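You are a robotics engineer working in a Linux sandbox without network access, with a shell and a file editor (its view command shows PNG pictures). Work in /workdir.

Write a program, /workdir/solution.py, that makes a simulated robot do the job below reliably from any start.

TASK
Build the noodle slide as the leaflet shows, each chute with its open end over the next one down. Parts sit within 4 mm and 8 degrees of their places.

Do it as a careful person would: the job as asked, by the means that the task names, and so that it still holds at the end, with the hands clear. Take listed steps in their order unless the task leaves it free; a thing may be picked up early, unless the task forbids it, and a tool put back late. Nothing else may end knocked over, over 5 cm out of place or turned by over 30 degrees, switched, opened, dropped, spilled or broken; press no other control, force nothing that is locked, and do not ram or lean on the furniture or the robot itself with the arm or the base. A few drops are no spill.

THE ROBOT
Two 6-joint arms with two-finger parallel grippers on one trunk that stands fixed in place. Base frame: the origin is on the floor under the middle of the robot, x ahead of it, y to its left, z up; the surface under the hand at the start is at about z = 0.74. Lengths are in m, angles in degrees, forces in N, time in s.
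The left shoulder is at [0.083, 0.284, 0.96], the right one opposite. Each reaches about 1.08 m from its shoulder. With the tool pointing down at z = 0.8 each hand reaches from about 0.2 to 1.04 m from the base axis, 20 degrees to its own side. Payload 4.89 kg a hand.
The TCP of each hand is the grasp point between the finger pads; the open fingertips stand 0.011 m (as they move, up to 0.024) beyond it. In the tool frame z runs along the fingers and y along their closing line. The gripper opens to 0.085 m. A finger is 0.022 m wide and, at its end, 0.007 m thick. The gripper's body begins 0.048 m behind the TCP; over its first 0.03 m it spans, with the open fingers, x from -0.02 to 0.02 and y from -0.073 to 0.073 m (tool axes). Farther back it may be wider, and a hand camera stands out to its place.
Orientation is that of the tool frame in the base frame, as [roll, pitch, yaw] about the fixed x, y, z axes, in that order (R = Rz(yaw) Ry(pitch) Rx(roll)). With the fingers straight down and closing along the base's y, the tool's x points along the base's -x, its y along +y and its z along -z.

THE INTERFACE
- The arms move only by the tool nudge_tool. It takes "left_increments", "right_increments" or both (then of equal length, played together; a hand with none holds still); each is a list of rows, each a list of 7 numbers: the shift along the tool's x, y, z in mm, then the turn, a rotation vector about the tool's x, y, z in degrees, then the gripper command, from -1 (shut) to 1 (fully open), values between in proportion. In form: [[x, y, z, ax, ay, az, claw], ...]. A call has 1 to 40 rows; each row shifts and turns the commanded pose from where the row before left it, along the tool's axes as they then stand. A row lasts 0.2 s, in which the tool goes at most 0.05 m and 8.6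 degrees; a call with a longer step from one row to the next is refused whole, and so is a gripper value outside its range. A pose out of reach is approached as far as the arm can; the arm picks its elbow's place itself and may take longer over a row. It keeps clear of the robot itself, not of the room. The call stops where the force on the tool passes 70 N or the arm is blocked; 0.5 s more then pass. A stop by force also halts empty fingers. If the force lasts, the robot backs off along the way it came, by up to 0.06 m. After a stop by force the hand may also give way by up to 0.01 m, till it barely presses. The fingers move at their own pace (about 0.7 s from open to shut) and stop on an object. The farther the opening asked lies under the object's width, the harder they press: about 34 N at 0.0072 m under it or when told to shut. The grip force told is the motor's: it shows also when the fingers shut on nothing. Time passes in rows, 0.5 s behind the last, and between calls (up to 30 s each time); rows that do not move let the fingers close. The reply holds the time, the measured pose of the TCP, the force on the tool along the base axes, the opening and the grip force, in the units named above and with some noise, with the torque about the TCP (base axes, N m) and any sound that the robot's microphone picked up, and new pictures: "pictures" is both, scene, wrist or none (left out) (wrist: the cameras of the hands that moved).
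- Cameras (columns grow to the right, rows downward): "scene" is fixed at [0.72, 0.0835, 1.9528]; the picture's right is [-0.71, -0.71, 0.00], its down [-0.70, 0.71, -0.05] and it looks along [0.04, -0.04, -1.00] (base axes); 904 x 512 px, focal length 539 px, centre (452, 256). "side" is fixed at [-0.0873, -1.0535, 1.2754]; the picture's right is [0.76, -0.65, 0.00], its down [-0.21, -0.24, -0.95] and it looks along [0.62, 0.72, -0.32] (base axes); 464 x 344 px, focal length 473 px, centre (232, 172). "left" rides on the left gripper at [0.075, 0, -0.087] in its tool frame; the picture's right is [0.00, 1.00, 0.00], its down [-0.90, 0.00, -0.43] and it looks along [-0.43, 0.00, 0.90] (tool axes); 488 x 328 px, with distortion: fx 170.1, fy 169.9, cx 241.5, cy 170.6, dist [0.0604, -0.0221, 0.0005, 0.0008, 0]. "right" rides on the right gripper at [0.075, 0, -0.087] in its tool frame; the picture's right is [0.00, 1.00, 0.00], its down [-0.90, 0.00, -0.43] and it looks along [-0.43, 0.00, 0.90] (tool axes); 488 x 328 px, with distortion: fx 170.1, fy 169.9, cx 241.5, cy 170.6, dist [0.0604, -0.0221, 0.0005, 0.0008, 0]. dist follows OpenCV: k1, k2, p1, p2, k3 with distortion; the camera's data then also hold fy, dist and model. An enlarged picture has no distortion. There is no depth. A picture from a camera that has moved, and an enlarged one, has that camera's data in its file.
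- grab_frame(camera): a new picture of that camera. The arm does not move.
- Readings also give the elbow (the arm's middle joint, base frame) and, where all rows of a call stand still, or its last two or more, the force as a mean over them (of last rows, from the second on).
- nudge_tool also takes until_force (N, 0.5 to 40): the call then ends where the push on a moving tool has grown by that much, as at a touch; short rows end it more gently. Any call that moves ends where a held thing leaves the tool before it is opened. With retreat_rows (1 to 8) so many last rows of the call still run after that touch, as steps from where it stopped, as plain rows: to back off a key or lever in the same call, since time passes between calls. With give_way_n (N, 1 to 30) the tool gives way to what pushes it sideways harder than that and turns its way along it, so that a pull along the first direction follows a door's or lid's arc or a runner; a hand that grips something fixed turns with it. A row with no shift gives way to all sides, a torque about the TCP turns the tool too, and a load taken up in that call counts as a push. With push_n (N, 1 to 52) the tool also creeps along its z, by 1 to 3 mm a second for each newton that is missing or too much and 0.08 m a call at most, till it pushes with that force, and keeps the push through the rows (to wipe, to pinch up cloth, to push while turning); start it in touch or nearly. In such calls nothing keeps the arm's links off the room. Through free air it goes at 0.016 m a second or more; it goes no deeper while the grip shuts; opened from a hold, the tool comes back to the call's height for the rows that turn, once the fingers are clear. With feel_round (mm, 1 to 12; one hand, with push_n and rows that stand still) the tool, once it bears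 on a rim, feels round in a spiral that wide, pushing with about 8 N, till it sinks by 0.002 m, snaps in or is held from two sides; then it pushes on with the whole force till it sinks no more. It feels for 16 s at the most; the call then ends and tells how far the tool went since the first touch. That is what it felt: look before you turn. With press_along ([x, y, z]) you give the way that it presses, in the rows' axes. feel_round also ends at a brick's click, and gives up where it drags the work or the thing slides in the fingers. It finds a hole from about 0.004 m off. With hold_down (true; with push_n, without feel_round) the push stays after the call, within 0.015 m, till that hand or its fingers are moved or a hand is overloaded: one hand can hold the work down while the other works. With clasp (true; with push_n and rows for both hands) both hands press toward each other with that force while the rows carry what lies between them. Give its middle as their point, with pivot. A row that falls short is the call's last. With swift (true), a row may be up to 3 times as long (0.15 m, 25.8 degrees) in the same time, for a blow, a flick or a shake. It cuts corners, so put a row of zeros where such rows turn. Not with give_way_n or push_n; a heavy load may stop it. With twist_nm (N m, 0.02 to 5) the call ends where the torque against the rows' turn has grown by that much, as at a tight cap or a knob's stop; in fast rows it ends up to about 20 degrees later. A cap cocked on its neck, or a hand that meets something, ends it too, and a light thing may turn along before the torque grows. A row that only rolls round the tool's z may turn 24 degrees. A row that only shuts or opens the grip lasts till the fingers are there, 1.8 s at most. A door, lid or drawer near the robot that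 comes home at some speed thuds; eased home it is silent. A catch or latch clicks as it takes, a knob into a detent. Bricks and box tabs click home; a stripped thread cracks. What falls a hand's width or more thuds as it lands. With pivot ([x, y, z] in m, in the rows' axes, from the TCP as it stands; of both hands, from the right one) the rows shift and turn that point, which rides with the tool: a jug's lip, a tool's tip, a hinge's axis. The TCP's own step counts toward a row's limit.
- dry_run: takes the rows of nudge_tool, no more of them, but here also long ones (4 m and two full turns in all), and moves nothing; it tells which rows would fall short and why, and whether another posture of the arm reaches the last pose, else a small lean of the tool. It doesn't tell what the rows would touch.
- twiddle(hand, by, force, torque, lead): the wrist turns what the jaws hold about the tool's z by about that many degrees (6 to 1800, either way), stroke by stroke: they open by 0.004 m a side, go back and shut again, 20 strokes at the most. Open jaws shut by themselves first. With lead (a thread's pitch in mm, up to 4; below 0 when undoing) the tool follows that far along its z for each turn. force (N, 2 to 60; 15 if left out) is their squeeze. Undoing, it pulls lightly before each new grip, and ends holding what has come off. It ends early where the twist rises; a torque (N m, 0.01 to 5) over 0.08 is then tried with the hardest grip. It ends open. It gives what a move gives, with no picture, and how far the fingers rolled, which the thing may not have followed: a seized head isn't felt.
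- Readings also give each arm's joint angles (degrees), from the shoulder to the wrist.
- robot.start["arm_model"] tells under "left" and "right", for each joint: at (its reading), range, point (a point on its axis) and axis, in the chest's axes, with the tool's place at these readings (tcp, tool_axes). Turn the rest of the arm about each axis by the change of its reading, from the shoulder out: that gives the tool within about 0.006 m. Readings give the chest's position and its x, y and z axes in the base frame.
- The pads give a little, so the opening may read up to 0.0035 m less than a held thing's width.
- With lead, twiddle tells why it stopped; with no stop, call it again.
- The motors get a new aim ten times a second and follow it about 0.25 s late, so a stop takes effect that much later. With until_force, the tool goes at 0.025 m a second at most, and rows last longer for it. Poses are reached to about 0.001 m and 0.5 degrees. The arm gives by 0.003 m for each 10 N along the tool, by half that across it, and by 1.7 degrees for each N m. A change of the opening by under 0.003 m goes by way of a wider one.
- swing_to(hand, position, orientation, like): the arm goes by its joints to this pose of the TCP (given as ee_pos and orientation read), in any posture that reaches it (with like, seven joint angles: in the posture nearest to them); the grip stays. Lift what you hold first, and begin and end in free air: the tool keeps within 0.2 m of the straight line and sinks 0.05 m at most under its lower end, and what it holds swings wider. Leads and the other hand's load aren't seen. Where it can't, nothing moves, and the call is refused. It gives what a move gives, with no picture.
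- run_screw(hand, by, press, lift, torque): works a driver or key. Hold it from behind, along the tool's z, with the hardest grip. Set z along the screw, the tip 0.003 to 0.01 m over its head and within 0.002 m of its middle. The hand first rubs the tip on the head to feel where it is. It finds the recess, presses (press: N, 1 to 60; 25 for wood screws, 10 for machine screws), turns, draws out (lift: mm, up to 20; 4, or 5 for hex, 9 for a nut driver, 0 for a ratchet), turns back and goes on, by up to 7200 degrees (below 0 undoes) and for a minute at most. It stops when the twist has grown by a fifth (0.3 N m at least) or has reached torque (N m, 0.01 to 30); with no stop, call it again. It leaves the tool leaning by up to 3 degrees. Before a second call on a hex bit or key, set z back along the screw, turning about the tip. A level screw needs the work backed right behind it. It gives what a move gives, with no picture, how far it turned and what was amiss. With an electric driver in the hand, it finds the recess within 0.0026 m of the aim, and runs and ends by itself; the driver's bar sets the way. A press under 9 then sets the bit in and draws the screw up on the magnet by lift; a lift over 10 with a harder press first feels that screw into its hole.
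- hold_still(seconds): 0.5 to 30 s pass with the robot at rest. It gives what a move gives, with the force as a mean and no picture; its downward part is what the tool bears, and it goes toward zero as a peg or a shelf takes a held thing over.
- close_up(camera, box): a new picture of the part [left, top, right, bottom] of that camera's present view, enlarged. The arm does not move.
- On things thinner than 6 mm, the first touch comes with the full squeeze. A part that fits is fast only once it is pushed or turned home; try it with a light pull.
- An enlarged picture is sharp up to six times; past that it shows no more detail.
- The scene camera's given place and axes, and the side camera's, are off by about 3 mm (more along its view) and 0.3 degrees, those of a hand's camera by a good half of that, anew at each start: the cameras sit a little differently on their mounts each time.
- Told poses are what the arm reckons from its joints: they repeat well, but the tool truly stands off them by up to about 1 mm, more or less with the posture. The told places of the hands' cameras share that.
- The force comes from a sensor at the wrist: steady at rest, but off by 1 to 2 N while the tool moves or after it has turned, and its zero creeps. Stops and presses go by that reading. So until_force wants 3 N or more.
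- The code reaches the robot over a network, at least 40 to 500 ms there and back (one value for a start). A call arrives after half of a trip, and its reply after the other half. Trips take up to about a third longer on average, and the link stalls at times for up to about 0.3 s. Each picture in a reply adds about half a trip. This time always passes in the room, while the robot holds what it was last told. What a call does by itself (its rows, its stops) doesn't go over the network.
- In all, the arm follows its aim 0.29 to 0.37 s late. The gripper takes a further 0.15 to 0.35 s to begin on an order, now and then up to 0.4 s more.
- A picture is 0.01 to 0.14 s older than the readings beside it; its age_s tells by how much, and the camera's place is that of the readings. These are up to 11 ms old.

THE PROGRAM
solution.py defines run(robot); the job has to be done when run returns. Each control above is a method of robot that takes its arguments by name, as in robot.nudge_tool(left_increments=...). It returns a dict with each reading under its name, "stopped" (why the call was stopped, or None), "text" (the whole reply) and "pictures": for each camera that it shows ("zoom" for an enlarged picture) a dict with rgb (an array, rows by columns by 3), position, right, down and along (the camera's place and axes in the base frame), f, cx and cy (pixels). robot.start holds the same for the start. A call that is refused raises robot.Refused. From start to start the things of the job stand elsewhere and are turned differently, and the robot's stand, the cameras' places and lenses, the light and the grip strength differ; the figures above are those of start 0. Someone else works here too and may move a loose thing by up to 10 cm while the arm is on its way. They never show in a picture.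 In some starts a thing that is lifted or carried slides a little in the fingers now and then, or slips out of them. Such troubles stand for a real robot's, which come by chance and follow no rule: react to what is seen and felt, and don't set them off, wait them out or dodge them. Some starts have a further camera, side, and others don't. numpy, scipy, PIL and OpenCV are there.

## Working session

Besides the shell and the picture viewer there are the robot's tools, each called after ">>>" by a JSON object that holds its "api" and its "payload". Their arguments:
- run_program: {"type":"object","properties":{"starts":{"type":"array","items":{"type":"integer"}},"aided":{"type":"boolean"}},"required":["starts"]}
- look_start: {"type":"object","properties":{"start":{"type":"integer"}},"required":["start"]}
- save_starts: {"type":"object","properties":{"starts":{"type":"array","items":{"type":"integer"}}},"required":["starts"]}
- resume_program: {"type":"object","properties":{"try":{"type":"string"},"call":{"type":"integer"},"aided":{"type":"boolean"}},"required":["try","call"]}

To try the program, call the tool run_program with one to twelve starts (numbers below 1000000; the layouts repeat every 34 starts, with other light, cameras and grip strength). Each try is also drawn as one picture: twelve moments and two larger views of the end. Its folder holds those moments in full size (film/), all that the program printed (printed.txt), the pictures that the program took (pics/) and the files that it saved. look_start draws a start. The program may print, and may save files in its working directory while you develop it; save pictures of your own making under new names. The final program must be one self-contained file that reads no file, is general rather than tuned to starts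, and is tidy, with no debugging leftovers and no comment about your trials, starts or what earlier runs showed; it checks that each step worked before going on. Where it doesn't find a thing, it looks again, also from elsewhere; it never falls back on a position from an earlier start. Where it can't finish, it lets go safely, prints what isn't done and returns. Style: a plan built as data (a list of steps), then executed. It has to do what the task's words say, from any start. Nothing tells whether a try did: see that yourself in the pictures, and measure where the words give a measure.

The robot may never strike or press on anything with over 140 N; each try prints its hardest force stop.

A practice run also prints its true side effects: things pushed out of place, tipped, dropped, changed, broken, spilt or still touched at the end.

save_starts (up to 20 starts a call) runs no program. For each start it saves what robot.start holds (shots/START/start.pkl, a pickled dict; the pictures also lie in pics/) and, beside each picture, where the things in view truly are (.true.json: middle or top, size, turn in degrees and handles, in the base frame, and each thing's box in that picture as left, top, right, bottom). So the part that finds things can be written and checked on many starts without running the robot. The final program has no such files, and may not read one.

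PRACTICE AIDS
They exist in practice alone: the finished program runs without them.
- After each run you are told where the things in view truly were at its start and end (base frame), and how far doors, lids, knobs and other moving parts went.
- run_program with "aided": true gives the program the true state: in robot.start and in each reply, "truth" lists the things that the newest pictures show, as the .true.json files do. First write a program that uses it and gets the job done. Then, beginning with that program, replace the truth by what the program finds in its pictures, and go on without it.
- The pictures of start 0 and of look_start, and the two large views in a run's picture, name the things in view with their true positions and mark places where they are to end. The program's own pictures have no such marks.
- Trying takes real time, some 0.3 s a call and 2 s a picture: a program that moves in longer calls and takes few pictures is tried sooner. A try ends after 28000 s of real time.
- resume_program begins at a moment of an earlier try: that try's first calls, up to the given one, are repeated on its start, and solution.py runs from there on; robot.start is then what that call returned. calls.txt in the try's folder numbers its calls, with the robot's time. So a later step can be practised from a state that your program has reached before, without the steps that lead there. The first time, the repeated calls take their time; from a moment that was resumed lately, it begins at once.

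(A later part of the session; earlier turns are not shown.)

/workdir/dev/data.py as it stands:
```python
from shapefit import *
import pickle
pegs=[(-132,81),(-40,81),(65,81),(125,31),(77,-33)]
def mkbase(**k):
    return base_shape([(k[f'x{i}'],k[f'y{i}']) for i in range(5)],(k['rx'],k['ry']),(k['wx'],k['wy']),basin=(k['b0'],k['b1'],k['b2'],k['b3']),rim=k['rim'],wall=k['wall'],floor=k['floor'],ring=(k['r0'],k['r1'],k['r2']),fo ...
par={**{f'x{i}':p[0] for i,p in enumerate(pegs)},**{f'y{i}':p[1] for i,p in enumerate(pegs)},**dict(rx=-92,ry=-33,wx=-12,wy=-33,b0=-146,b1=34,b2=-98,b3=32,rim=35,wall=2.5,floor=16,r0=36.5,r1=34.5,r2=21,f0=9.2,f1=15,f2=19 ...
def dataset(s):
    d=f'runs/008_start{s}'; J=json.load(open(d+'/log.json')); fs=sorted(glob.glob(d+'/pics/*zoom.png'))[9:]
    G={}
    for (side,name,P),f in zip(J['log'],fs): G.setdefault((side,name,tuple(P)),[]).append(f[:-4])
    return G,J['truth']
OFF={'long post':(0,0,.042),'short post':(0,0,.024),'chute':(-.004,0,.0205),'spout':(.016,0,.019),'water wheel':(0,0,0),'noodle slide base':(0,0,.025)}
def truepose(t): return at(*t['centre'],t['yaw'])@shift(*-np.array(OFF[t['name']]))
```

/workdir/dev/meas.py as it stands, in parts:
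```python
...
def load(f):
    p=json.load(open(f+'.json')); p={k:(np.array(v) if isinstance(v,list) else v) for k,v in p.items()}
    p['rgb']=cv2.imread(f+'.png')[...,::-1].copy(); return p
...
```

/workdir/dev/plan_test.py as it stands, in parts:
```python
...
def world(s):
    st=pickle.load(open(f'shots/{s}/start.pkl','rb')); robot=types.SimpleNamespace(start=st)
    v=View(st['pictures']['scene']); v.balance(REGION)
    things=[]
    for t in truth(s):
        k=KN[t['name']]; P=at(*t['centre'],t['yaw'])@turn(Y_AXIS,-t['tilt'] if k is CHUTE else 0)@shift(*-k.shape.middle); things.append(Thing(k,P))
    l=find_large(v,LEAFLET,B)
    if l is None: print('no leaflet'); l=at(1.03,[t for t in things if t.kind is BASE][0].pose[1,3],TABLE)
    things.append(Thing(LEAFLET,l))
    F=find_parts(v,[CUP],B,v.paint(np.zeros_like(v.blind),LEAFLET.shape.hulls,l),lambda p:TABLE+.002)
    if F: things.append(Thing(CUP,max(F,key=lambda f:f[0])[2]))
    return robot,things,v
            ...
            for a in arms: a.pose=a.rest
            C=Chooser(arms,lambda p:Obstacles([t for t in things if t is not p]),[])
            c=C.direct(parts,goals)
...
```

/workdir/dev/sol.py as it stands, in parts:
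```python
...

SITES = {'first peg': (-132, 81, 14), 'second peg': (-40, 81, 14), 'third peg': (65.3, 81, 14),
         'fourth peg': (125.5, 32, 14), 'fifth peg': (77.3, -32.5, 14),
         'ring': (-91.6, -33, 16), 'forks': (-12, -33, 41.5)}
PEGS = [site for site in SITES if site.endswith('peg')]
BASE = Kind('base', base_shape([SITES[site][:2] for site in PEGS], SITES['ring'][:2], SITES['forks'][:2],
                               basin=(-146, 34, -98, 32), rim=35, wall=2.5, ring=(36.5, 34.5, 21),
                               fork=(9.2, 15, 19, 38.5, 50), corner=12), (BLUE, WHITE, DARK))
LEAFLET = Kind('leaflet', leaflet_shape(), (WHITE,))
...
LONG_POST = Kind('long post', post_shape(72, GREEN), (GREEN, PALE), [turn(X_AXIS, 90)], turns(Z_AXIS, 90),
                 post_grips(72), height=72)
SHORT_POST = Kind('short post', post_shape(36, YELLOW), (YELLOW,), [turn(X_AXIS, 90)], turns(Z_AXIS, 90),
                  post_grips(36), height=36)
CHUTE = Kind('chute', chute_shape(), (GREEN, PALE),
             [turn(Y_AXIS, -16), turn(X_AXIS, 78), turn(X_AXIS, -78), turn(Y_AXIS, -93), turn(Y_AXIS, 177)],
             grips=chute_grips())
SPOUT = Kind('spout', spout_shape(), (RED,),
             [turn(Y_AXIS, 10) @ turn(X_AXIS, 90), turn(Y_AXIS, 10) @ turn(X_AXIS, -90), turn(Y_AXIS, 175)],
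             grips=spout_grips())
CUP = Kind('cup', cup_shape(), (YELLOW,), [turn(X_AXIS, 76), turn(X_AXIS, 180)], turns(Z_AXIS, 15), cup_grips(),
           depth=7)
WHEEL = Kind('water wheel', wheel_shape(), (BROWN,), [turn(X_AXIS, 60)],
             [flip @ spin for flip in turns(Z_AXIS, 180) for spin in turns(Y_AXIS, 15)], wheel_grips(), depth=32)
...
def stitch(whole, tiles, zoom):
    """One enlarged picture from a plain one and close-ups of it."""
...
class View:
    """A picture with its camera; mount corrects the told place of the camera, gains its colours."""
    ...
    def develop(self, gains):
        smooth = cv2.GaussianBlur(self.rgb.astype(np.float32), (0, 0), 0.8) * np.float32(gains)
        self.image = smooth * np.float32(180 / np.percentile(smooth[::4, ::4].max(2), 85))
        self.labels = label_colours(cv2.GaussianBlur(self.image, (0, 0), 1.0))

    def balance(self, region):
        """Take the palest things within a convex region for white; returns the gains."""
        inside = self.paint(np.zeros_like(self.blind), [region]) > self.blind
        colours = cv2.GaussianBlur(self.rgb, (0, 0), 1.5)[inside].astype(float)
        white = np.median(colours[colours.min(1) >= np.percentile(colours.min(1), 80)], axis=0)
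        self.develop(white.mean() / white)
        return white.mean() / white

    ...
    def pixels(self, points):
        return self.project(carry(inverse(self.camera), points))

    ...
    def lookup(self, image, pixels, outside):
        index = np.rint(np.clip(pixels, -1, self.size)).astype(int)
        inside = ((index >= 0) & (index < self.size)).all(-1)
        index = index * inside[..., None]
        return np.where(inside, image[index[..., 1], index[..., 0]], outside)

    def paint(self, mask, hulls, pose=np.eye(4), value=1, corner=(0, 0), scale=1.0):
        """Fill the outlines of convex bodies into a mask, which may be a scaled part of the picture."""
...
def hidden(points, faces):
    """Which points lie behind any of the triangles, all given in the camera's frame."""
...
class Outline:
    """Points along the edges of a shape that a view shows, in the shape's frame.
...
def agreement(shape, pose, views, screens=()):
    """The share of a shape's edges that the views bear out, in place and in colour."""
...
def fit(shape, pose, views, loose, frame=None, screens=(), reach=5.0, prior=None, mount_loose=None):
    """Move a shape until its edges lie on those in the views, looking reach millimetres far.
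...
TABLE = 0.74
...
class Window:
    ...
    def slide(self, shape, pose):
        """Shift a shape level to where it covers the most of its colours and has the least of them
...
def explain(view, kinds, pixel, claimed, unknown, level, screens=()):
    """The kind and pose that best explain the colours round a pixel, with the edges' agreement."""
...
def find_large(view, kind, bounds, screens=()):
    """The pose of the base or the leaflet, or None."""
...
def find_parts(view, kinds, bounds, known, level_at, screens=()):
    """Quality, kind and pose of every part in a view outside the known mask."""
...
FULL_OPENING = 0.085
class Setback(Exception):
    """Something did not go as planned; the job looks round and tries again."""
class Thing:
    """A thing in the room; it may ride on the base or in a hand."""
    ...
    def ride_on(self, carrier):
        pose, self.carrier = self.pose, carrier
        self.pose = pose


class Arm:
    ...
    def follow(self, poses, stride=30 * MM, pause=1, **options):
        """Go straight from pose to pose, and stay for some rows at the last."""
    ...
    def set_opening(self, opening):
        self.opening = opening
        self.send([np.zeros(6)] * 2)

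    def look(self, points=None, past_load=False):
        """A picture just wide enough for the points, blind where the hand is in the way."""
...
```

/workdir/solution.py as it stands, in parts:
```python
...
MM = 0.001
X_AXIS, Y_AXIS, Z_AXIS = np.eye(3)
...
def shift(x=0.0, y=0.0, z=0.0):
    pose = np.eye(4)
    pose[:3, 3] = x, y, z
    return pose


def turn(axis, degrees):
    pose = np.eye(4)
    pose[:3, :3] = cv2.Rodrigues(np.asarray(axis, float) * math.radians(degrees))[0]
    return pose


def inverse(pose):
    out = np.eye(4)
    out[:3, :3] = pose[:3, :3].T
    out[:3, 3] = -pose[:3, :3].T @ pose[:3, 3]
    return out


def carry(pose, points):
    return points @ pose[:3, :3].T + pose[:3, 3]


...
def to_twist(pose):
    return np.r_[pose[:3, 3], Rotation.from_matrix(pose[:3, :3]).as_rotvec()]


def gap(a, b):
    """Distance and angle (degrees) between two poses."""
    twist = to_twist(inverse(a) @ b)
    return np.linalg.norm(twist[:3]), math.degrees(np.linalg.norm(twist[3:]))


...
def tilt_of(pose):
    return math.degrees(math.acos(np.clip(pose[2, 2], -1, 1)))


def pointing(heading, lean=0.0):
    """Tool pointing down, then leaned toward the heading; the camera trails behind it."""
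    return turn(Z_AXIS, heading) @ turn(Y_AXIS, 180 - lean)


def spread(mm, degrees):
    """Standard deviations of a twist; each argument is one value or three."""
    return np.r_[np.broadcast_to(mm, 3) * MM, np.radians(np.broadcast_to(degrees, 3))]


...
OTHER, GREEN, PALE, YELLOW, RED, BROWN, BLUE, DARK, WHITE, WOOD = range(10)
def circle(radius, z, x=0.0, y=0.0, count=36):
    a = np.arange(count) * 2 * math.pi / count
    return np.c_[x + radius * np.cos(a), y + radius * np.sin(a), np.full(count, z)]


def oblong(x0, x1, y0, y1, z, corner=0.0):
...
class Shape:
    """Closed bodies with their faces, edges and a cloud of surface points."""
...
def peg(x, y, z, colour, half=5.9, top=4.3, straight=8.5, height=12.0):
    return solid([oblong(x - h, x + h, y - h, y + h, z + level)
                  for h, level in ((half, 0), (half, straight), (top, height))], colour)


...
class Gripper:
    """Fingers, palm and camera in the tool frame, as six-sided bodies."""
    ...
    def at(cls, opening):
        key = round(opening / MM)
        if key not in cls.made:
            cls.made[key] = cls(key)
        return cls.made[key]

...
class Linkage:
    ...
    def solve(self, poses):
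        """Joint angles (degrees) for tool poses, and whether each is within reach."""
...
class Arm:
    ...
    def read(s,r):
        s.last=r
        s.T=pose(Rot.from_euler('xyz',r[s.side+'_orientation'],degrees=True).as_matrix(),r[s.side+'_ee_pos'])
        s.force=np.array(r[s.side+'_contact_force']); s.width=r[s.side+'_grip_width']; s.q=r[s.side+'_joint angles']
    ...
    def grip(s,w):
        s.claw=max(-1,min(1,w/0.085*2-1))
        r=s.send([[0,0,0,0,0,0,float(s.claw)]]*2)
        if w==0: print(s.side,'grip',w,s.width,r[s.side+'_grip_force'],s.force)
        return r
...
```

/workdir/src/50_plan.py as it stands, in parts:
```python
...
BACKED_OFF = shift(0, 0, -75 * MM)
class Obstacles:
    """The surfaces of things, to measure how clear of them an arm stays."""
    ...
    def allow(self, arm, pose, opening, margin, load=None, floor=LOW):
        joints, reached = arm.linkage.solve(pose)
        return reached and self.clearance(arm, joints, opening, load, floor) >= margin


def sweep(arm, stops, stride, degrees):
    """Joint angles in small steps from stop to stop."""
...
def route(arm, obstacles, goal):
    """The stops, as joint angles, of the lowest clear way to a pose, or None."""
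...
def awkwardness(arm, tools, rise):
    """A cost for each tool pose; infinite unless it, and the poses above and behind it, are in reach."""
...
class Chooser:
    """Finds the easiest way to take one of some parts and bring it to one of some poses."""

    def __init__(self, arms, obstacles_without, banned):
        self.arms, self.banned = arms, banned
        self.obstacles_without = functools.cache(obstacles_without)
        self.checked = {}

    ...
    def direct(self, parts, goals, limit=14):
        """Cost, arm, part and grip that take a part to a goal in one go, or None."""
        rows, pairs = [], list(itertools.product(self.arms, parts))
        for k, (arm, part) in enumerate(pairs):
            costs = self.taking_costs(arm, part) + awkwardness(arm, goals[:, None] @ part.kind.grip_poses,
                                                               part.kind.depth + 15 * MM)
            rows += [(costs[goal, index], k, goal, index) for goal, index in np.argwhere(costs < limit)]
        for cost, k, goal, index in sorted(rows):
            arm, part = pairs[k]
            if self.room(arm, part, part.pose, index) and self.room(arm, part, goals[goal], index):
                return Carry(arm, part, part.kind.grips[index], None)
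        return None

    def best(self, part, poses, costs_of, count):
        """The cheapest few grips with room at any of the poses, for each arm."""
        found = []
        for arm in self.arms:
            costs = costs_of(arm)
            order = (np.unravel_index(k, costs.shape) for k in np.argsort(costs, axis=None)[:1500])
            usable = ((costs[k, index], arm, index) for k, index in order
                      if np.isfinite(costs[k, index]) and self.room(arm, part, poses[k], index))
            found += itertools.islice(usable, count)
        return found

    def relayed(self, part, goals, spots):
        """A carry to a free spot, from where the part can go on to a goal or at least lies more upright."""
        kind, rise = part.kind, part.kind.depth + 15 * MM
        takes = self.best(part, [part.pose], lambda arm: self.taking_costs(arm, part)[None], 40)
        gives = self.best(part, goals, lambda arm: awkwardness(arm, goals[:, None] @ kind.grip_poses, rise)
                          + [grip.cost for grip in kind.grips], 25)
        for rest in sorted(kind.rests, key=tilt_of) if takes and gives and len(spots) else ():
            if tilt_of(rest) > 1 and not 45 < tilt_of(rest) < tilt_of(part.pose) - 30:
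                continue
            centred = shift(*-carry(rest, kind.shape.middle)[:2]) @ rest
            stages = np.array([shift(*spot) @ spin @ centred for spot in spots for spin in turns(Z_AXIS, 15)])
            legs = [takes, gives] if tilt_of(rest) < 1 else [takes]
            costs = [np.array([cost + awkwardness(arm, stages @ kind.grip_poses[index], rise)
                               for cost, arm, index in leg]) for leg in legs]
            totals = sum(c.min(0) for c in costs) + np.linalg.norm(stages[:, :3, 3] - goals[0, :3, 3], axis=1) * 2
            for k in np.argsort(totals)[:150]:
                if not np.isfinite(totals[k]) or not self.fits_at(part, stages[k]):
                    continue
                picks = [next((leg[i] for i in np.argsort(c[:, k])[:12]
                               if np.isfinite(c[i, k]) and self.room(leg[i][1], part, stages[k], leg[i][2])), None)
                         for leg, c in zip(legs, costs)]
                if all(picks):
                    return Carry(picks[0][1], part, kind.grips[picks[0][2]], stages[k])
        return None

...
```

```bash
cd /workdir && cat > src/60_job.py <<'EOF'


# ---------------------------------------------------------------- the job

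Step = collections.namedtuple('Step', 'number kind site facing', defaults=[0])

PLAN = [  # the leaflet's steps; facing is the turn of a chute's open end or the nozzle on the base
    Step(2, WHEEL, 'forks'),
    Step(2, CUP, 'ring'),
    Step(3, LONG_POST, 'first peg'),
    Step(3, LONG_POST, 'second peg'),
    Step(3, LONG_POST, 'third peg'),
    Step(3, LONG_POST, 'fourth peg'),
    Step(3, SHORT_POST, 'fifth peg'),
    Step(4, LONG_POST, 'first peg'),
    Step(4, LONG_POST, 'second peg'),
    Step(4, SHORT_POST, 'first peg'),
    Step(4, SHORT_POST, 'third peg'),
    Step(5, CHUTE, 'fifth peg', 180),
    Step(6, CHUTE, 'fourth peg', -90),
    Step(7, CHUTE, 'third peg'),
    Step(8, CHUTE, 'second peg'),
    Step(9, SPOUT, 'first peg')]

KINDS = list(dict.fromkeys(step.kind for step in PLAN))
WORKSPACE = np.array([(0.55, -0.8), (1.3, 0.8)])
FOREGROUND = oblong(620, 1000, -550, 550, 750) * MM
PEG = Shape(peg(0, 0, 0, DARK))
TRIES = 8


def faces_of(things):
    return [carry(thing.pose, thing.shape.faces) for thing in things]


def around(points, margin):
    """Corners of the box that holds the points with a margin."""
    return np.array(list(itertools.product(*zip(points.min(0) - margin, points.max(0) + margin))))


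def levelled(pose):
    return shift(*pose[:3, 3]) @ turn(Z_AXIS, math.degrees(math.atan2(pose[1, 0] - pose[0, 1], pose[0, 0] + pose[1, 1])))


def refine(kind, pose, views, loose, screens, frame=None, reach=5.0, spin=False):
    """Agreement and pose after a fit; with spin, the turn of a post's square peg is searched for too."""
    start = pose
    pose = fit(kind.shape, pose, views, loose, frame, screens, reach)
    if spin and kind.height:
        twist = max((turn(Z_AXIS, angle) for angle in range(-45, 45, 5)),
                    key=lambda twist: agreement(kind.shape, pose @ twist, views, screens))
        pose = fit(kind.shape, pose @ twist, views, loose, frame, screens, 1.5, prior=start @ twist)
    return agreement(kind.shape, pose, views, screens), pose


class Job:
    """What is known of the table, and the actions that build the slide."""

    def __init__(self, robot):
        self.robot = robot
        self.arms = [Arm(robot, 'left'), Arm(robot, 'right')]
        self.base = self.leaflet = self.overview = None
        self.loose, self.built, self.stands, self.banned = [], {}, [], []
        self.scene_mount = np.eye(4)

    # ------------------------------------------------------------ what stands where

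    def things(self, without=None):
        """Everything on the table."""
        things = [self.base, self.leaflet, *self.loose, *self.built.values()]
        things += [] if without and without.kind is WHEEL else self.stands
        return [t for t in things if t and t is not without and t.carrier not in self.arms]

    def screens(self, without):
        return faces_of(t for t in self.things(without) if t not in self.stands)

    def below(self, step):
        """The built part that a step's part goes on, or None where that is the base."""
        lower = [s for s in PLAN[:PLAN.index(step)] if s.site == step.site]
        return self.built.get(lower[-1]) if lower else None

    def place_of(self, step):
        """Where the leaflet puts a step's part, on the base as it stands."""
        height = sum(s.kind.height for s in PLAN[:PLAN.index(step)] if s.site == step.site)
        return self.base.pose @ shift(*np.multiply(SITES[step.site], MM) + height * Z_AXIS) @ turn(Z_AXIS, step.facing)

    def level_at(self, point):
        """The height of what a thing at that point lies on."""
        x, y, _ = carry(inverse(self.base.pose), point)
        return TABLE + (15 if abs(x) < 155 and abs(y) < 107 else 2) * MM

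    def free_spots(self):
        """Places on the bare table where a part can be set down."""
        grid = np.array([(x, y, TABLE) for x in np.arange(0.63, 0.98, 0.025) for y in np.arange(-0.6, 0.61, 0.025)])
        discs = grid[:, None] + np.r_[circle(25, 0, count=12), circle(12, 0, count=6)] * MM
        return grid[(self.overview.lookup(self.overview.labels, self.overview.pixels(discs), OTHER) == WOOD).all(1)]

    # ------------------------------------------------------------ moving

    def travel(self, arm, goal):
        """Bring an arm to a pose by a clear way, with the other arm out of the way."""
        for other in self.arms:
            if other is not arm and goal is not arm.rest:
                self.park(other)
        stops = route(arm, Obstacles(self.things()), goal)
        if stops is None:
            raise Setback(f'there is no clear way for the {arm.side} arm')
        poses = []
        for leg in zip(stops, stops[1:]):
            if np.abs(leg[1] - leg[0]).max() > 0.05:
                poses += [arm.linkage.place(joints)[0] for joints in sweep(arm, leg, 29 * MM, 7)]
                poses.append(poses[-1])
        arm.follow(poses, pause=2)

    def park(self, arm):
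        if gap(arm.pose, arm.rest)[0] > 0.03:
            self.travel(arm, arm.rest)

    def lookout(self, arm, point, distance, spin):
        """A pose from which a hand looks at a point, with its wrist spun by about so much; or None."""
        heading = math.degrees(math.atan2(*(point - arm.linkage.root)[1::-1]))
        obstacles = Obstacles(self.things())
        for farther, lean, more in itertools.product((0, 0.04, 0.08), (15, 30, 45), (0, 20, -20)):
            pose = shift(*point) @ pointing(heading, lean) @ turn(Z_AXIS, spin + more) @ shift(0, 0, -distance - farther)
            if arm.linkage.solve(pose)[0][2] > 25 and obstacles.allow(arm, pose, arm.opening, 20 * MM, arm.load):
                return pose
        return None

    def views_of(self, arm, point, distance, spins, points=None):
        """Pictures of a point from several sides."""
        for spin in spins:
            pose = self.lookout(arm, point, distance, spin)
            if pose is not None:
                self.travel(arm, pose)
                yield arm.look(points, past_load=True)

    # ------------------------------------------------------------ surveying the table

    def scene_view(self, zoom=3):
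        """The scene camera's picture, stitched from close-ups of the table."""
        whole = self.robot.grab_frame(camera='scene')['pictures']['scene']
        plain = View(whole)
        table = plain.paint(np.zeros_like(plain.blind), [oblong(580, 1200, -720, 720, 760) * MM])
        columns, rows = (np.linspace(0, size, zoom + 1).round().astype(int) for size in plain.size)
        boxes = [[int(v) for v in (left, top, right, bottom)] for left, right in zip(columns, columns[1:])
                 for top, bottom in zip(rows, rows[1:]) if table[top:bottom, left:right].mean() > 0.02]
        tiles = [self.robot.close_up(camera='scene', box=box)['pictures']['zoom'] for box in boxes]
        view = View(stitch(whole, tiles, zoom), self.scene_mount)
        view.balance(FOREGROUND)
        return view

    def survey(self):
        """Look over the whole table with the arms drawn back, and find every part anew."""
        for arm in self.arms:
            self.park(arm)
        view = self.overview = self.scene_view()
        self.loose = []
        self.find_fixtures(view)
        if not all(arm.calibrated for arm in self.arms):
            self.calibrate()
        for step in reversed(PLAN):
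            part = self.built.get(step)
            if part and not any(self.below(s) is part for s in self.built) and not self.is_there(part, view):
                del self.built[step]
        self.add_parts(view)
        self.search_with_hands()

    def find_fixtures(self, view):
        """Find the leaflet and the base."""
        pose = find_large(view, LEAFLET, WORKSPACE)
        if pose is not None:
            self.leaflet = Thing(LEAFLET, pose)
        if self.base and self.follow_base([view]):
            return
        pose = find_large(view, BASE, WORKSPACE, faces_of(self.built.values()))
        if pose is None:
            raise Setback('the base is not to be seen')
        self.base = self.base or Thing(BASE, pose)
        self.base.pose = shift(0, 0, TABLE - pose[2, 3]) @ levelled(pose)

    def follow_base(self, views):
        """Fit the base near its known pose; tells whether it is there."""
        quality, pose = refine(BASE, self.base.pose, views, spread((5, 5, 0.4), (0.02, 0.02, 2)), self.screens(self.base))
        if quality > 0.33:
            self.base.pose = pose
        return quality > 0.33

    def calibrate(self):
        """Learn how the cameras sit and tint, from looks at the base from several sides."""
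        for arm in self.arms:
            views = list(self.views_of(arm, self.base.middle, 0.14, (-100, 0, 100)))
            if len(views) < 2:
                continue
            arm.gains = np.median([view.balance(FOREGROUND) for view in views], axis=0)
            for view in views:
                view.develop(arm.gains)
            loose = spread((10, 10, 0.4), (0.02, 0.02, 2))
            pose = fit(BASE.shape, self.base.pose, views, loose, reach=14)
            pose = fit(BASE.shape, pose, views, loose, mount_loose=spread((2, 2, 3), 0.2))
            if agreement(BASE.shape, pose, views) < 0.33:
                raise Setback(f'the {arm.side} camera does not show the base where it should be')
            self.base.pose, arm.mount, arm.calibrated = pose, views[0].mount, True
        view = self.overview
        fit(BASE.shape, self.base.pose, [view], spread(0.01, 0.001), reach=14, mount_loose=spread((3, 3, 5), 0.3))
        self.scene_mount = view.mount
        self.find_fixtures(view)

    def is_there(self, part, view):
        """Whether a built part shows at its place, or is hidden there."""
        screens = self.screens(part)
        if len(Outline(part.shape, part.pose, view, screens).points) < 25:
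            return True
        quality, pose = refine(part.kind, part.pose, [view], spread((3, 3, 0.3), (0.3, 0.3, 3)), screens, reach=3)
        return quality > 0.25 and gap(pose, part.pose)[0] < 5 * MM

    def missing(self, kind):
        return sum(step.kind is kind and step not in self.built for step in PLAN) - sum(p.kind is kind for p in self.loose)

    def add_parts(self, view):
        """Add the missing parts that a view shows."""
        known = np.zeros_like(view.blind)
        for thing in self.things():
            if thing is not self.base and thing not in self.stands:
                view.paint(known, thing.shape.hulls, thing.pose)
        known = cv2.dilate(known, np.ones((5, 5)))
        found = find_parts(view, [kind for kind in KINDS if self.missing(kind)], WORKSPACE, known, self.level_at,
                           faces_of([*self.loose, *self.built.values()]))
        for _, kind, pose in sorted(found, key=lambda entry: -entry[0]):
            taken = Obstacles([*self.loose, *self.built.values()]).tree
            if self.missing(kind) and (taken.query(carry(pose, kind.shape.cloud))[0] < 4 * MM).mean() < 0.25:
                self.loose.append(Thing(kind, pose))

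    def search_with_hands(self):
        """Look from close by for what the scene camera did not show."""
        places = [self.base.middle] + [np.array([x, y, TABLE]) for y in (-0.55, -0.25, 0.25, 0.55) for x in (0.7, 0.98)]
        unseen = lambda p: self.overview.lookup(self.overview.blind, self.overview.pixels(around(p[None], 0.1)), 1).mean()
        for place in sorted(places, key=unseen, reverse=True):
            if any(map(self.missing, KINDS)):
                arm = self.arms[place[1] < 0]
                for view in self.views_of(arm, place, 0.16, (0, 120 * arm.linkage.sign)):
                    self.add_parts(view)
                    if not any(map(self.missing, KINDS)):
                        break

    # ------------------------------------------------------------ taking a part

    def inspect(self, arm, part):
        """Measure a loose part from close by; the pictures that it took, or None if it has gone elsewhere."""
        kind, screens = part.kind, self.screens(part)
        box = around(part.corners, 6 * MM)
        views = [arm.look(box)]
        unknown = views[0].blind.copy()
        for other in self.things(part):
            if other.kind.colours == kind.colours and other not in self.stands:
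                views[0].paint(unknown, other.shape.hulls, other.pose)
        _, _, guess = explain(views[0], [kind], views[0].pixels(part.middle), np.ones_like(unknown), unknown,
                              self.level_at(part.middle), screens)
        starts = [part.pose] + ([] if guess is None else [guess])
        quality, pose = max((refine(kind, start, views, spread((8, 8, 3), (t, t, 10)), screens, spin=True)
                             for start in starts for t in [0.15 if tilt_of(start) < 2 else 5]), key=lambda entry: entry[0])
        if quality > 0.3 and (quality < 0.5 or tilt_of(pose) > 2):
            views += itertools.islice(self.views_of(arm, part.middle, 0.09, (80, -80, 150, 0), box), 2)
            quality, pose = max((refine(kind, start, views, spread(10, 15), screens, reach=8, spin=True)
                                 for start in [pose] + starts), key=lambda entry: entry[0])
        if quality > 0.35:
            part.pose = pose
            return views
        self.loose.remove(part)
        self.add_parts(arm.look())
        if self.missing(kind):
            raise Setback(f'a {kind.name} is not where it was')
        return None

    def choose(self, parts, goals, arms):
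        """The next carry for one of the parts: to a goal if one can be made, else to a free spot."""
        chooser = Chooser(arms, self.arms, lambda part: Obstacles(self.things(part)), self.banned)
        direct = chooser.direct(parts, goals) if goals is not None else None
        relays = (chooser.relayed(part, goals, self.free_spots()) for part in parts)
        return direct or next(filter(None, relays), None)

    def fetch(self, parts, goals):
        """Take up one of the parts; returns the carry, or None if it must be chosen again."""
        carry_ = self.choose(parts, goals, self.arms)
        if carry_ is None:
            raise Setback(f'no grip is free on a {parts[0].kind.name}')
        arm, part = carry_.arm, carry_.part
        arm.opening = carry_.grip.opening
        self.travel(arm, part.pose @ carry_.grip.pose @ BACKED_OFF)
        views = self.inspect(arm, part)
        carry_ = views and self.choose([part], goals, [arm])
        if carry_:
            self.take(arm, part, carry_.grip, views)
        return carry_

    def take(self, arm, part, grip, views):
        """Come down round a part, look once more, shut the fingers and lift it."""
        tool = part.pose @ grip.pose
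        self.banned.append(tool)
        arm.opening = grip.opening
        self.travel(arm, tool @ BACKED_OFF)
        if arm.follow([tool @ shift(0, 0, -30 * MM)], 10 * MM, 0) or arm.follow([tool @ shift(0, 0, -6 * MM)], 4 * MM, 2, until_force=6):
            raise Setback(f'the fingers met something near the {part.kind.name}')
        view, screens = arm.look(part.corners), self.screens(part)
        tilt = 0.15 if tilt_of(part.pose) < 1 else 3
        pose = fit(part.shape, part.pose, views + [view], spread(3, (tilt, tilt, 3)), screens=screens, reach=3)
        if agreement(part.shape, pose, [view], screens) < 0.25:
            raise Setback(f'the {part.kind.name} is not between the fingers')
        part.pose = pose
        if arm.follow([pose @ grip.pose], 2 * MM, 2, until_force=6):
            raise Setback(f'the fingers met something near the {part.kind.name}')
        arm.set_opening(0)
        if abs(arm.width - grip.width) > 6 * MM or arm.width < 0.5 * MM:
            raise Setback(f'the fingers did not shut on the {part.kind.name} as they should')
        if part.kind is WHEEL and not self.stands:
            self.stands.append(Thing(WHEEL, pose))
        part.ride_on(arm)
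        part.local = shift(0, -(part.local @ grip.pose)[1, 3], 0) @ part.local
        arm.load, arm.grip = part, grip
        arm.follow([shift(0, 0, part.kind.depth + 15 * MM) @ arm.pose], 6 * MM)
        self.banned.pop()

    # ------------------------------------------------------------ placing a part

    def check_hold(self, arm):
        """Measure how the load sits in the fingers."""
        part = arm.load
        views = [arm.look(around(part.corners, 2 * MM))]
        frame = arm.pose @ shift(0, 0, 12 * MM)
        firm = refine(part.kind, part.pose, views, spread((0.7, 0.4, 0.7), (0.7, 0.7, 2)), (), frame, 2.5)
        loose = refine(part.kind, part.pose, views, spread((5, 1, 5), (4, 8, 6)), (), frame, 6)
        if max(firm[0], loose[0]) < 0.5:
            starts = [frame @ shift(x * MM, 0, z * MM) @ turn(Y_AXIS, angle) @ inverse(frame) @ part.pose
                      for x, z, angle in itertools.product((-8, 0, 8), (0, 10), (-25, 0, 25))]
            loose = max([loose] + [refine(part.kind, start, views, spread((5, 1, 5), (4, 8, 6)), (), frame, 6, True)
                                   for start in starts], key=lambda entry: entry[0])
        quality, part.pose = loose if loose[0] > firm[0] + 0.04 else firm
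        if quality < 0.25:
            raise Setback(f'the {part.kind.name} does not show in the fingers')

    def tool_for(self, arm, goals):
        """The goal that the load can best be brought to as it is held, or None."""
        part = arm.load
        tools = goals @ inverse(part.local)
        costs = awkwardness(arm, tools, part.kind.depth + 15 * MM)
        costs += np.abs(arm.linkage.solve(tools)[0] - arm.linkage.solve(arm.pose)[0]).max(1) / 250
        obstacles = Obstacles(self.things(part))
        for k in np.argsort(costs):
            if np.isfinite(costs[k]) and all(
                    obstacles.allow(arm, tools[k] @ shift(0, 0, -back * MM), arm.grip.opening, MM, floor=TABLE)
                    for back in (0, 25, 50, 75)):
                return k
        raise Setback(f'the {part.kind.name} cannot be put in place as it is held')

    def viewpoint(self, arm, goal):
        """A pose near a goal from which the camera sees the seat past the load."""
        part = arm.load
        tool = goal @ inverse(part.local)
        marks = carry(goal, np.r_[circle(9, 12, count=8), circle(15, 0, count=8)] * MM)
        shapes = np.concatenate([Gripper.at(arm.width).faces, carry(part.local, part.shape.faces)])
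        others = np.concatenate(faces_of(t for t in self.things() if t not in (self.base, *self.stands)
                                         and np.linalg.norm(t.middle - marks[0]) > t.shape.radius + 5 * MM) + [shapes[:0]])
        options = []
        for rise, aside, heading in itertools.product((18, 35, 55), (15, 30, 45, 65), range(0, 360, 30)):
            pose = turn(Z_AXIS, heading) @ shift(aside * MM, 0, part.kind.depth + rise * MM)
            pose = shift(*pose[:3, 3]) @ tool
            seen = carry(inverse(pose @ arm.eye), marks)
            faces = np.concatenate([carry(inverse(arm.eye), shapes), carry(inverse(pose @ arm.eye), others)])
            lost = hidden(seen, faces) | (np.abs(seen[:, :2]) > seen[:, 2:] * (1.2, 0.85)).any(1)
            options.append((300 * lost.mean() + aside + 0.7 * rise, len(options), pose))
        obstacles = Obstacles(self.things())
        for *_, pose in sorted(options):
            if obstacles.allow(arm, pose, arm.width, 10 * MM, part):
                return pose
        raise Setback(f'there is no room to bring the {part.kind.name} near its place')

    def measure_seat(self, arm, step):
        """The pose that a step's part is to take, as this hand's camera sees it; None if the base has moved."""
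        before = self.base.pose
        wide = arm.look(past_load=True)
        if not self.follow_base([wide]):
            pose = find_large(wide, BASE, WORKSPACE)
            if pose is None:
                raise Setback('the base is not where it was')
            self.base.pose = shift(0, 0, TABLE - pose[2, 3]) @ levelled(pose)
        if gap(before, self.base.pose)[0] > 6 * MM:
            return None
        seat, below = self.place_of(step), self.below(step)
        if step.site not in PEGS:
            return seat
        views = [arm.look(carry(seat, around(PEG.corners, 14 * MM)), past_load=True)]
        if below is None:
            return fit(PEG, seat, views, spread((0.7, 0.7, 0.01), 0.01), screens=self.screens(self.base), reach=2)
        quality, pose = refine(below.kind, below.pose, views, spread((1.5, 1.5, 0.02), (0.1, 0.1, 2)),
                               self.screens(below), reach=3)
        if quality < 0.25:
            raise Setback(f'the post on the {step.site} does not show')
        below.pose = pose
        return levelled(pose @ shift(0, 0, below.kind.height)) @ turn(Z_AXIS, step.facing)

    def lower(self, arm, goal, depth):
        """Bring the load straight down to a pose, gently; how far short of it the load stopped."""
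        tool = goal @ inverse(arm.load.local)
        for above in (9 * MM, 5 * MM, 2 * MM):
            arm.follow([shift(0, 0, depth + above) @ tool], 5 * MM, 2)
        for force in (5, 8):
            arm.follow([shift(0, 0, -1 * MM) @ tool], 1.5 * MM, 2, until_force=force)
            short = arm.load.pose[2, 3] - goal[2, 3]
            if not 2 * MM < short < depth - 0.7 * MM:
                break
        return short

    def release(self, arm):
        """Open the fingers and draw the hand back."""
        part, arm.load = arm.load, None
        part.ride_on(None)
        arm.set_opening(min(arm.width + 12 * MM, FULL_OPENING))
        arm.follow([arm.pose @ shift(0, 0, -30 * MM)], 6 * MM, 0)
        arm.follow([arm.pose @ shift(0, 0, -45 * MM)], 12 * MM, 2)

    def mount(self, arm, step):
        """Put the load on its seat, and see that it sits there."""
        part, kind = arm.load, arm.load.kind
        nudges = [[(0, 0)], [(0, 0)], [(0, 0)] + [tuple(p[:2]) for p in circle(2, 0, count=6)]]
        for _ in range(6):
            goals = self.place_of(step) @ kind.twins
            self.travel(arm, self.viewpoint(arm, goals[self.tool_for(arm, goals)]))
            seat = self.measure_seat(arm, step)
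            if seat is None:
                continue
            self.check_hold(arm)
            goal = seat @ kind.twins[self.tool_for(arm, seat @ kind.twins)]
            self.travel(arm, shift(0, 0, kind.depth + 15 * MM) @ goal @ inverse(part.local))
            if any(self.lower(arm, shift(x * MM, y * MM) @ goal, kind.depth) < 2.5 * MM for x, y in nudges.pop(0)):
                self.release(arm)
                part.pose = seat
                return self.confirm(arm, step, part)
            arm.follow([shift(0, 0, kind.depth + 15 * MM) @ goal @ inverse(part.local)], 5 * MM)
            if not nudges:
                break
        raise Setback(f'the {kind.name} does not go onto the {step.site}')

    def confirm(self, arm, step, part):
        """Count a part as built if a picture shows it on its seat."""
        views = [arm.look(around(part.corners, 4 * MM))]
        quality, pose = refine(part.kind, part.pose, views, spread((1, 1, 3), (1, 1, 3)), self.screens(part), reach=3)
        distance, angle = gap(pose, self.place_of(step))
        if quality < 0.3 or distance > 4 * MM or angle > 7:
            raise Setback(f'the {part.kind.name} does not sit on the {step.site}')
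        part.pose = shift(*part.pose[:3, 3]) @ levelled(shift(*-pose[:3, 3]) @ pose)
        part.ride_on(self.base)
        self.loose.remove(part)
        self.built[step] = part

    def set_down(self, arm, stage):
        """Put the load on the bare table."""
        part = arm.load
        self.travel(arm, shift(0, 0, 35 * MM) @ stage @ inverse(part.local))
        self.check_hold(arm)
        self.lower(arm, stage, 0)
        self.release(arm)
        part.pose = stage

    # ------------------------------------------------------------ the steps

    def do(self, step):
        """Carry a part to the step's place, by way of the table where one grip will not do."""
        for _ in range(6):
            parts = [part for part in self.loose if part.kind is step.kind]
            if not parts:
                raise Setback(f'no {step.kind.name} is to be seen')
            carry_ = self.fetch(parts, self.place_of(step) @ step.kind.twins)
            if carry_ and carry_.stage is None:
                return self.mount(carry_.arm, step)
            if carry_:
                self.set_down(carry_.arm, carry_.stage)
        raise Setback(f'no {step.kind.name} could be brought to the {step.site}')

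    def free_hands(self):
        """After a setback, set down what is held and draw the hands back."""
        for arm in self.arms:
            arm.set_opening(arm.opening) if not arm.load else None
            if arm.load:
                self.release(arm)
            elif arm.pose[0, 3] > 0.5:
                arm.set_opening(min(max(arm.opening, arm.width + 12 * MM), FULL_OPENING))
                arm.follow([arm.pose @ BACKED_OFF], 10 * MM)


def run(robot):
    job = Job(robot)
    stale = True
    for _ in range(len(PLAN) + TRIES):
        try:
            if stale:
                job.free_hands() if job.base else None
                job.survey()
                stale = False
            step = next((step for step in PLAN if step not in job.built), None)
            if step is None:
                break
            job.do(step)
        except (Setback, robot.Refused) as setback:
            print('Trying again:', setback)
            stale = True
    for arm in job.arms:
        job.park(arm)
EOF
python3 - <<'EOF'
s=open('/workdir/src/50_plan.py').read()
s=s.replace('''    def __init__(self, arms, obstacles_without, banned):
        self.arms, self.banned = arms, banned''','''    def __init__(self, takers, arms, obstacles_without, banned):
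        self.takers, self.arms, self.banned = takers, arms, banned''').replace("list(itertools.product(self.arms, parts))","list(itertools.product(self.takers, parts))")
s=s.replace("def best(self, part, poses, costs_of, count):","def best(self, arms, part, poses, costs_of, count):").replace("        for arm in self.arms:\n            costs = costs_of(arm)","        for arm in arms:\n            costs = costs_of(arm)")
s=s.replace("takes = self.best(part,","takes = self.best(self.takers, part,").replace("gives = self.best(part,","gives = self.best(self.arms, part,")
open('/workdir/src/50_plan.py','w').write(s)
EOF
sed -i 's/C=Chooser(arms,lambda/C=Chooser(arms,arms,lambda/' dev/plan_test.py
cat > dev/debug.py <<'EOF'


# ======== development logging (not part of the final program)
import time as _time, traceback as _tb, pickle as _pickle
_S = {'t': 0, 'n': 0, 'truth': {}, 'force': {}}
def _d(P): return '(%.1f %.1f %.1f y%.1f t%.1f)' % (*(P[:3, 3] * 1000), math.degrees(math.atan2(P[1, 0], P[0, 0])), tilt_of(P))
def _tw(T):
    t = to_twist(T); return '[%.1f %.1f %.1f | %.1f %.1f %.1f]' % (*(t[:3] * 1000), *np.degrees(t[3:]))
def _log(*a): print('%4d %5.0f' % (_S['n'], _S['t']), *a, flush=True)
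class _Robot:
    def __init__(s, r): s._r = r; s.start = r.start; s.Refused = r.Refused
    def __getattr__(s, name):
        f = getattr(s._r, name)
        def g(**k):
            _S['n'] += 1
            r = f(**k); _S['t'] = r.get('time_s', _S['t'])
            for side in ('left', 'right'):
                if side + '_contact_force' in r: _S['force'][side] = r[side + '_contact_force']
            if r.get('truth'): _S['truth'] = r['truth']
            if r.get('stopped') and ('until_force' not in k or not _S.get('said')): _S['said'] = 1; _log('   stopped:', r['stopped'])
            if 'sound' in r.get('text', '') or 'heard' in r.get('text', ''): _log('   text:', [l for l in r['text'].split('\n') if 'sound' in l or 'heard' in l])
            return r
        return g
def _true(thing):
    c = [t for t in _S['truth'] or [] if t['name'].endswith(thing.kind.name)]
    if not c: return ''
    t = min(c, key=lambda t: np.linalg.norm(thing.middle - t['centre'])); P = thing.pose
    dy = (math.degrees(math.atan2(P[1, 0], P[0, 0])) - t['yaw'] + 180) % 360 - 180
    if thing.kind.height: dy = (dy + 45) % 90 - 45
    return 'ERR %s y%.1f t%.1f/%d' % (np.round((thing.middle - t['centre']) * 1000, 1), dy, tilt_of(P), t['tilt'])
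def _wrap(cls, name, after):
    f = getattr(cls, name)
    def g(self, *a, **k):
        _S['q'] = []; t = _time.process_time(); r = f(self, *a, **k); after(self, r, _time.process_time() - t, *a); return r
    setattr(cls, name, g)
_refine = refine
def refine(*a, **k):
    r = _refine(*a, **k); _S.setdefault('q', []).append(round(r[0], 2)); _S['lastq'] = _S.get('lastq', [])[-3:] + [r]; return r
_wrap(Job, 'survey', lambda s, r, t: _log('survey %.0fs' % t, 'base', _d(s.base.pose), 'leaflet', s.leaflet and _d(s.leaflet.pose), 'missing', [k.name for k in KINDS if s.missing(k)], 'built', len(s.built), 'odd', [(p.kind.name, _d(p.pose)) for p in s.loose if tilt_of(p.pose) > 3]))
_wrap(Job, 'calibrate', lambda s, r, t: _log('mounts', *[_tw(a.mount) for a in s.arms], _tw(s.scene_mount), [a.gains.round(2) for a in s.arms]))
_wrap(Job, 'choose', lambda s, r, t, *a: _log('  choose %.1fs' % t, r and (r.arm.side, r.part.kind.name, _d(r.part.pose), 'w%d c%.1f slant %.0f' % (r.grip.width * 1000, r.grip.cost, 180 - tilt_of(r.part.pose @ r.grip.pose)), r.stage is not None and _d(r.stage))))
_wrap(Job, 'inspect', lambda s, r, t, arm, p: _log('  inspect', r and len(r), _S['q'], _d(p.pose), _true(p)))
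_wrap(Job, 'take', lambda s, r, t, arm, p, g, v: _log('  took w%.1f' % (arm.width * 1000), _tw(p.local @ g.pose)))
_wrap(Job, 'check_hold', lambda s, r, t, arm: _log('  hold', _S['q'][:2], len(_S['q']) > 2 and max(_S['q']), 'w%.1f' % (arm.width * 1000), _tw(arm.load.local @ arm.grip.pose), 'loose', _tw(inverse(arm.pose) @ _S['lastq'][-1][1] @ arm.grip.pose), _true(arm.load)))
_wrap(Job, 'measure_seat', lambda s, r, t, arm, st: _log('  seat', _S['q'], 'base', _d(s.base.pose), r is not None and _tw(inverse(s.base.pose) @ r @ turn(Z_AXIS, -st.facing))))
_wrap(Job, 'lower', lambda s, r, t, arm, goal, d: _log('  lower short %.1f' % (r * 1000), 'off', _tw(inverse(goal) @ arm.load.pose), 'F', _S['force'][arm.side]))
_wrap(Job, 'confirm', lambda s, r, t, arm, st, p: _log('BUILT', st.number, st.kind.name, st.site, _S['q'], _tw(inverse(s.place_of(st)) @ _S['lastq'][-1][1]), _true(p)))
_init = Setback.__init__
def _setback(self, *a):
    _init(self, *a); _log('SETBACK', *a, _S.get('q', [])[:4], _S.get('lastq') and _d(_S['lastq'][-1][1]))
Setback.__init__ = _setback
_run = run
def run(robot):
    t = _time.process_time()
    try: _run(_Robot(robot))
    except Exception: _tb.print_exc(); print(_tb.format_exc())
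    _log('END cpu %.0f' % (_time.process_time() - t))
EOF
cat > dev/build.sh <<'EOF'
#!/bin/bash
cd /workdir; cat src/*.py > solution.py; [ "$1" = final ] || cat dev/debug.py >> solution.py; python3 -c "import time;t=time.time();import solution;print('ok',round(time.time()-t,1))"
EOF
chmod +x dev/build.sh; sed -i 's/^TRIES = 8/TRIES = 2/' src/60_job.py; dev/build.sh
```

```text
ok 0.7
```

>>> {"api": "run_program", "payload": {"starts": [0], "aided": true}}

```text
start 0: the program ran to its end; ended at 29 s after 16 calls; force stops 0; side effects: none; picture: runs/009_start0/film.png
truly, at the start (base frame, m): noodle slide base middle [0.879, -0.062, 0.765], turned -89.0 degrees; short post middle [0.687, 0.016, 0.764], turned -65.0 degrees; chute middle [0.677, -0.461, 0.765], turned 167.0 degrees; long post middle [0.737, 0.246, 0.786], turned -176.0 degrees; chute middle [0.776, -0.316, 0.765], turned -90.0 degrees; long post middle [0.8, 0.475, 0.782], turned -157.0 degrees; short post middle [0.985, 0.468, 0.764], turned -38.0 degrees; chute middle [0.855, -0.316, 0.765], turned -90.0 degrees; long post middle [0.714, 0.176, 0.786], turned -77.0 degrees; long post middle [1.026, 0.231, 0.782], turned 83.0 degrees; chute middle [0.934, -0.316, 0.765], turned -90.0 degrees; long post middle [0.882, 0.189, 0.786], turned -74.0 degrees; long post middle [0.673, 0.105, 0.782], turned 154.0 degrees; short post middle [0.748, 0.362, 0.768], turned 77.0 degrees; spout middle [0.67, -0.05, 0.759], turned 94.0 degrees; water wheel middle [0.905, -0.44, 0.769], turned -90.0 degrees
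truly, at the end (base frame, m): noodle slide base middle [0.879, -0.062, 0.765], turned -89.0 degrees; short post middle [0.687, 0.016, 0.764], turned -65.0 degrees; chute middle [0.677, -0.461, 0.765], turned 167.0 degrees; long post middle [0.737, 0.246, 0.786], turned -176.0 degrees; chute middle [0.776, -0.316, 0.765], turned -90.0 degrees; long post middle [0.8, 0.475, 0.782], turned -157.0 degrees; short post middle [0.985, 0.468, 0.764], turned -38.0 degrees; chute middle [0.855, -0.316, 0.765], turned -90.0 degrees; long post middle [0.714, 0.176, 0.786], turned -77.0 degrees; long post middle [1.026, 0.231, 0.782], turned 83.0 degrees; chute middle [0.934, -0.316, 0.765], turned -90.0 degrees; long post middle [0.882, 0.189, 0.786], turned -74.0 degrees; long post middle [0.673, 0.105, 0.782], turned 154.0 degrees; short post middle [0.748, 0.362, 0.768], turned 77.0 degrees; spout middle [0.67, -0.05, 0.759], turned 94.0 degrees; water wheel middle [0.905, -0.44, 0.769], turned -90.0 degrees
        ~~~~^^^^^^^^^^^^^^^
  File "solution.py", line 1579, in run
    job.survey()
    ~~~~~~~~~~^^
  File "solution.py", line 1623, in g
    _S['q'] = []; t = _time.process_time(); r = f(self, *a, **k); after(self, r, _time.process_time() - t, *a); return r
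                                                ~^^^^^^^^^^^^^^^
  File "solution.py", line 1243, in survey
    self.calibrate()
    ~~~~~~~~~~~~~~^^
  File "solution.py", line 1623, in g
    _S['q'] = []; t = _time.process_time(); r = f(self, *a, **k); after(self, r, _time.process_time() - t, *a); return r
                                                ~^^^^^^^^^^^^^^^
  File "solution.py", line 1277, in calibrate
    arm.gains = np.median([view.balance(FOREGROUND) for view in views], axis=0)
                           ~~~~~~~~~~~~^^^^^^^^^^^^
  File "solution.py", line 494, in balance
    white = np.median(colours[colours.min(1) >= np.percentile(colours.min(1), 80)], axis=0)
                                                ~~~~~~~~~~~~~^^^^^^^^^^^^^^^^^^^^
    return _quantile_unchecked(
        a, q, axis, out, overwrite_input, method, keepdims, weights)
    return _ureduce(a,
                    func=_quantile_ureduce_func,
    ...<5 lines>...
                    overwrite_input=overwrite_input,
                    method=method)
    r = func(a, **kwargs)
    result = _quantile(arr,
                       quantiles=q,
    ...<2 lines>...
                       out=out,
                       weights=wgt)
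    slices_having_nans = np.isnan(arr[-1, ...])
                                  ~~~^^^^^^^^^
IndexError: index -1 is out of bounds for axis 0 with size 0

  16    29 END cpu 2
```

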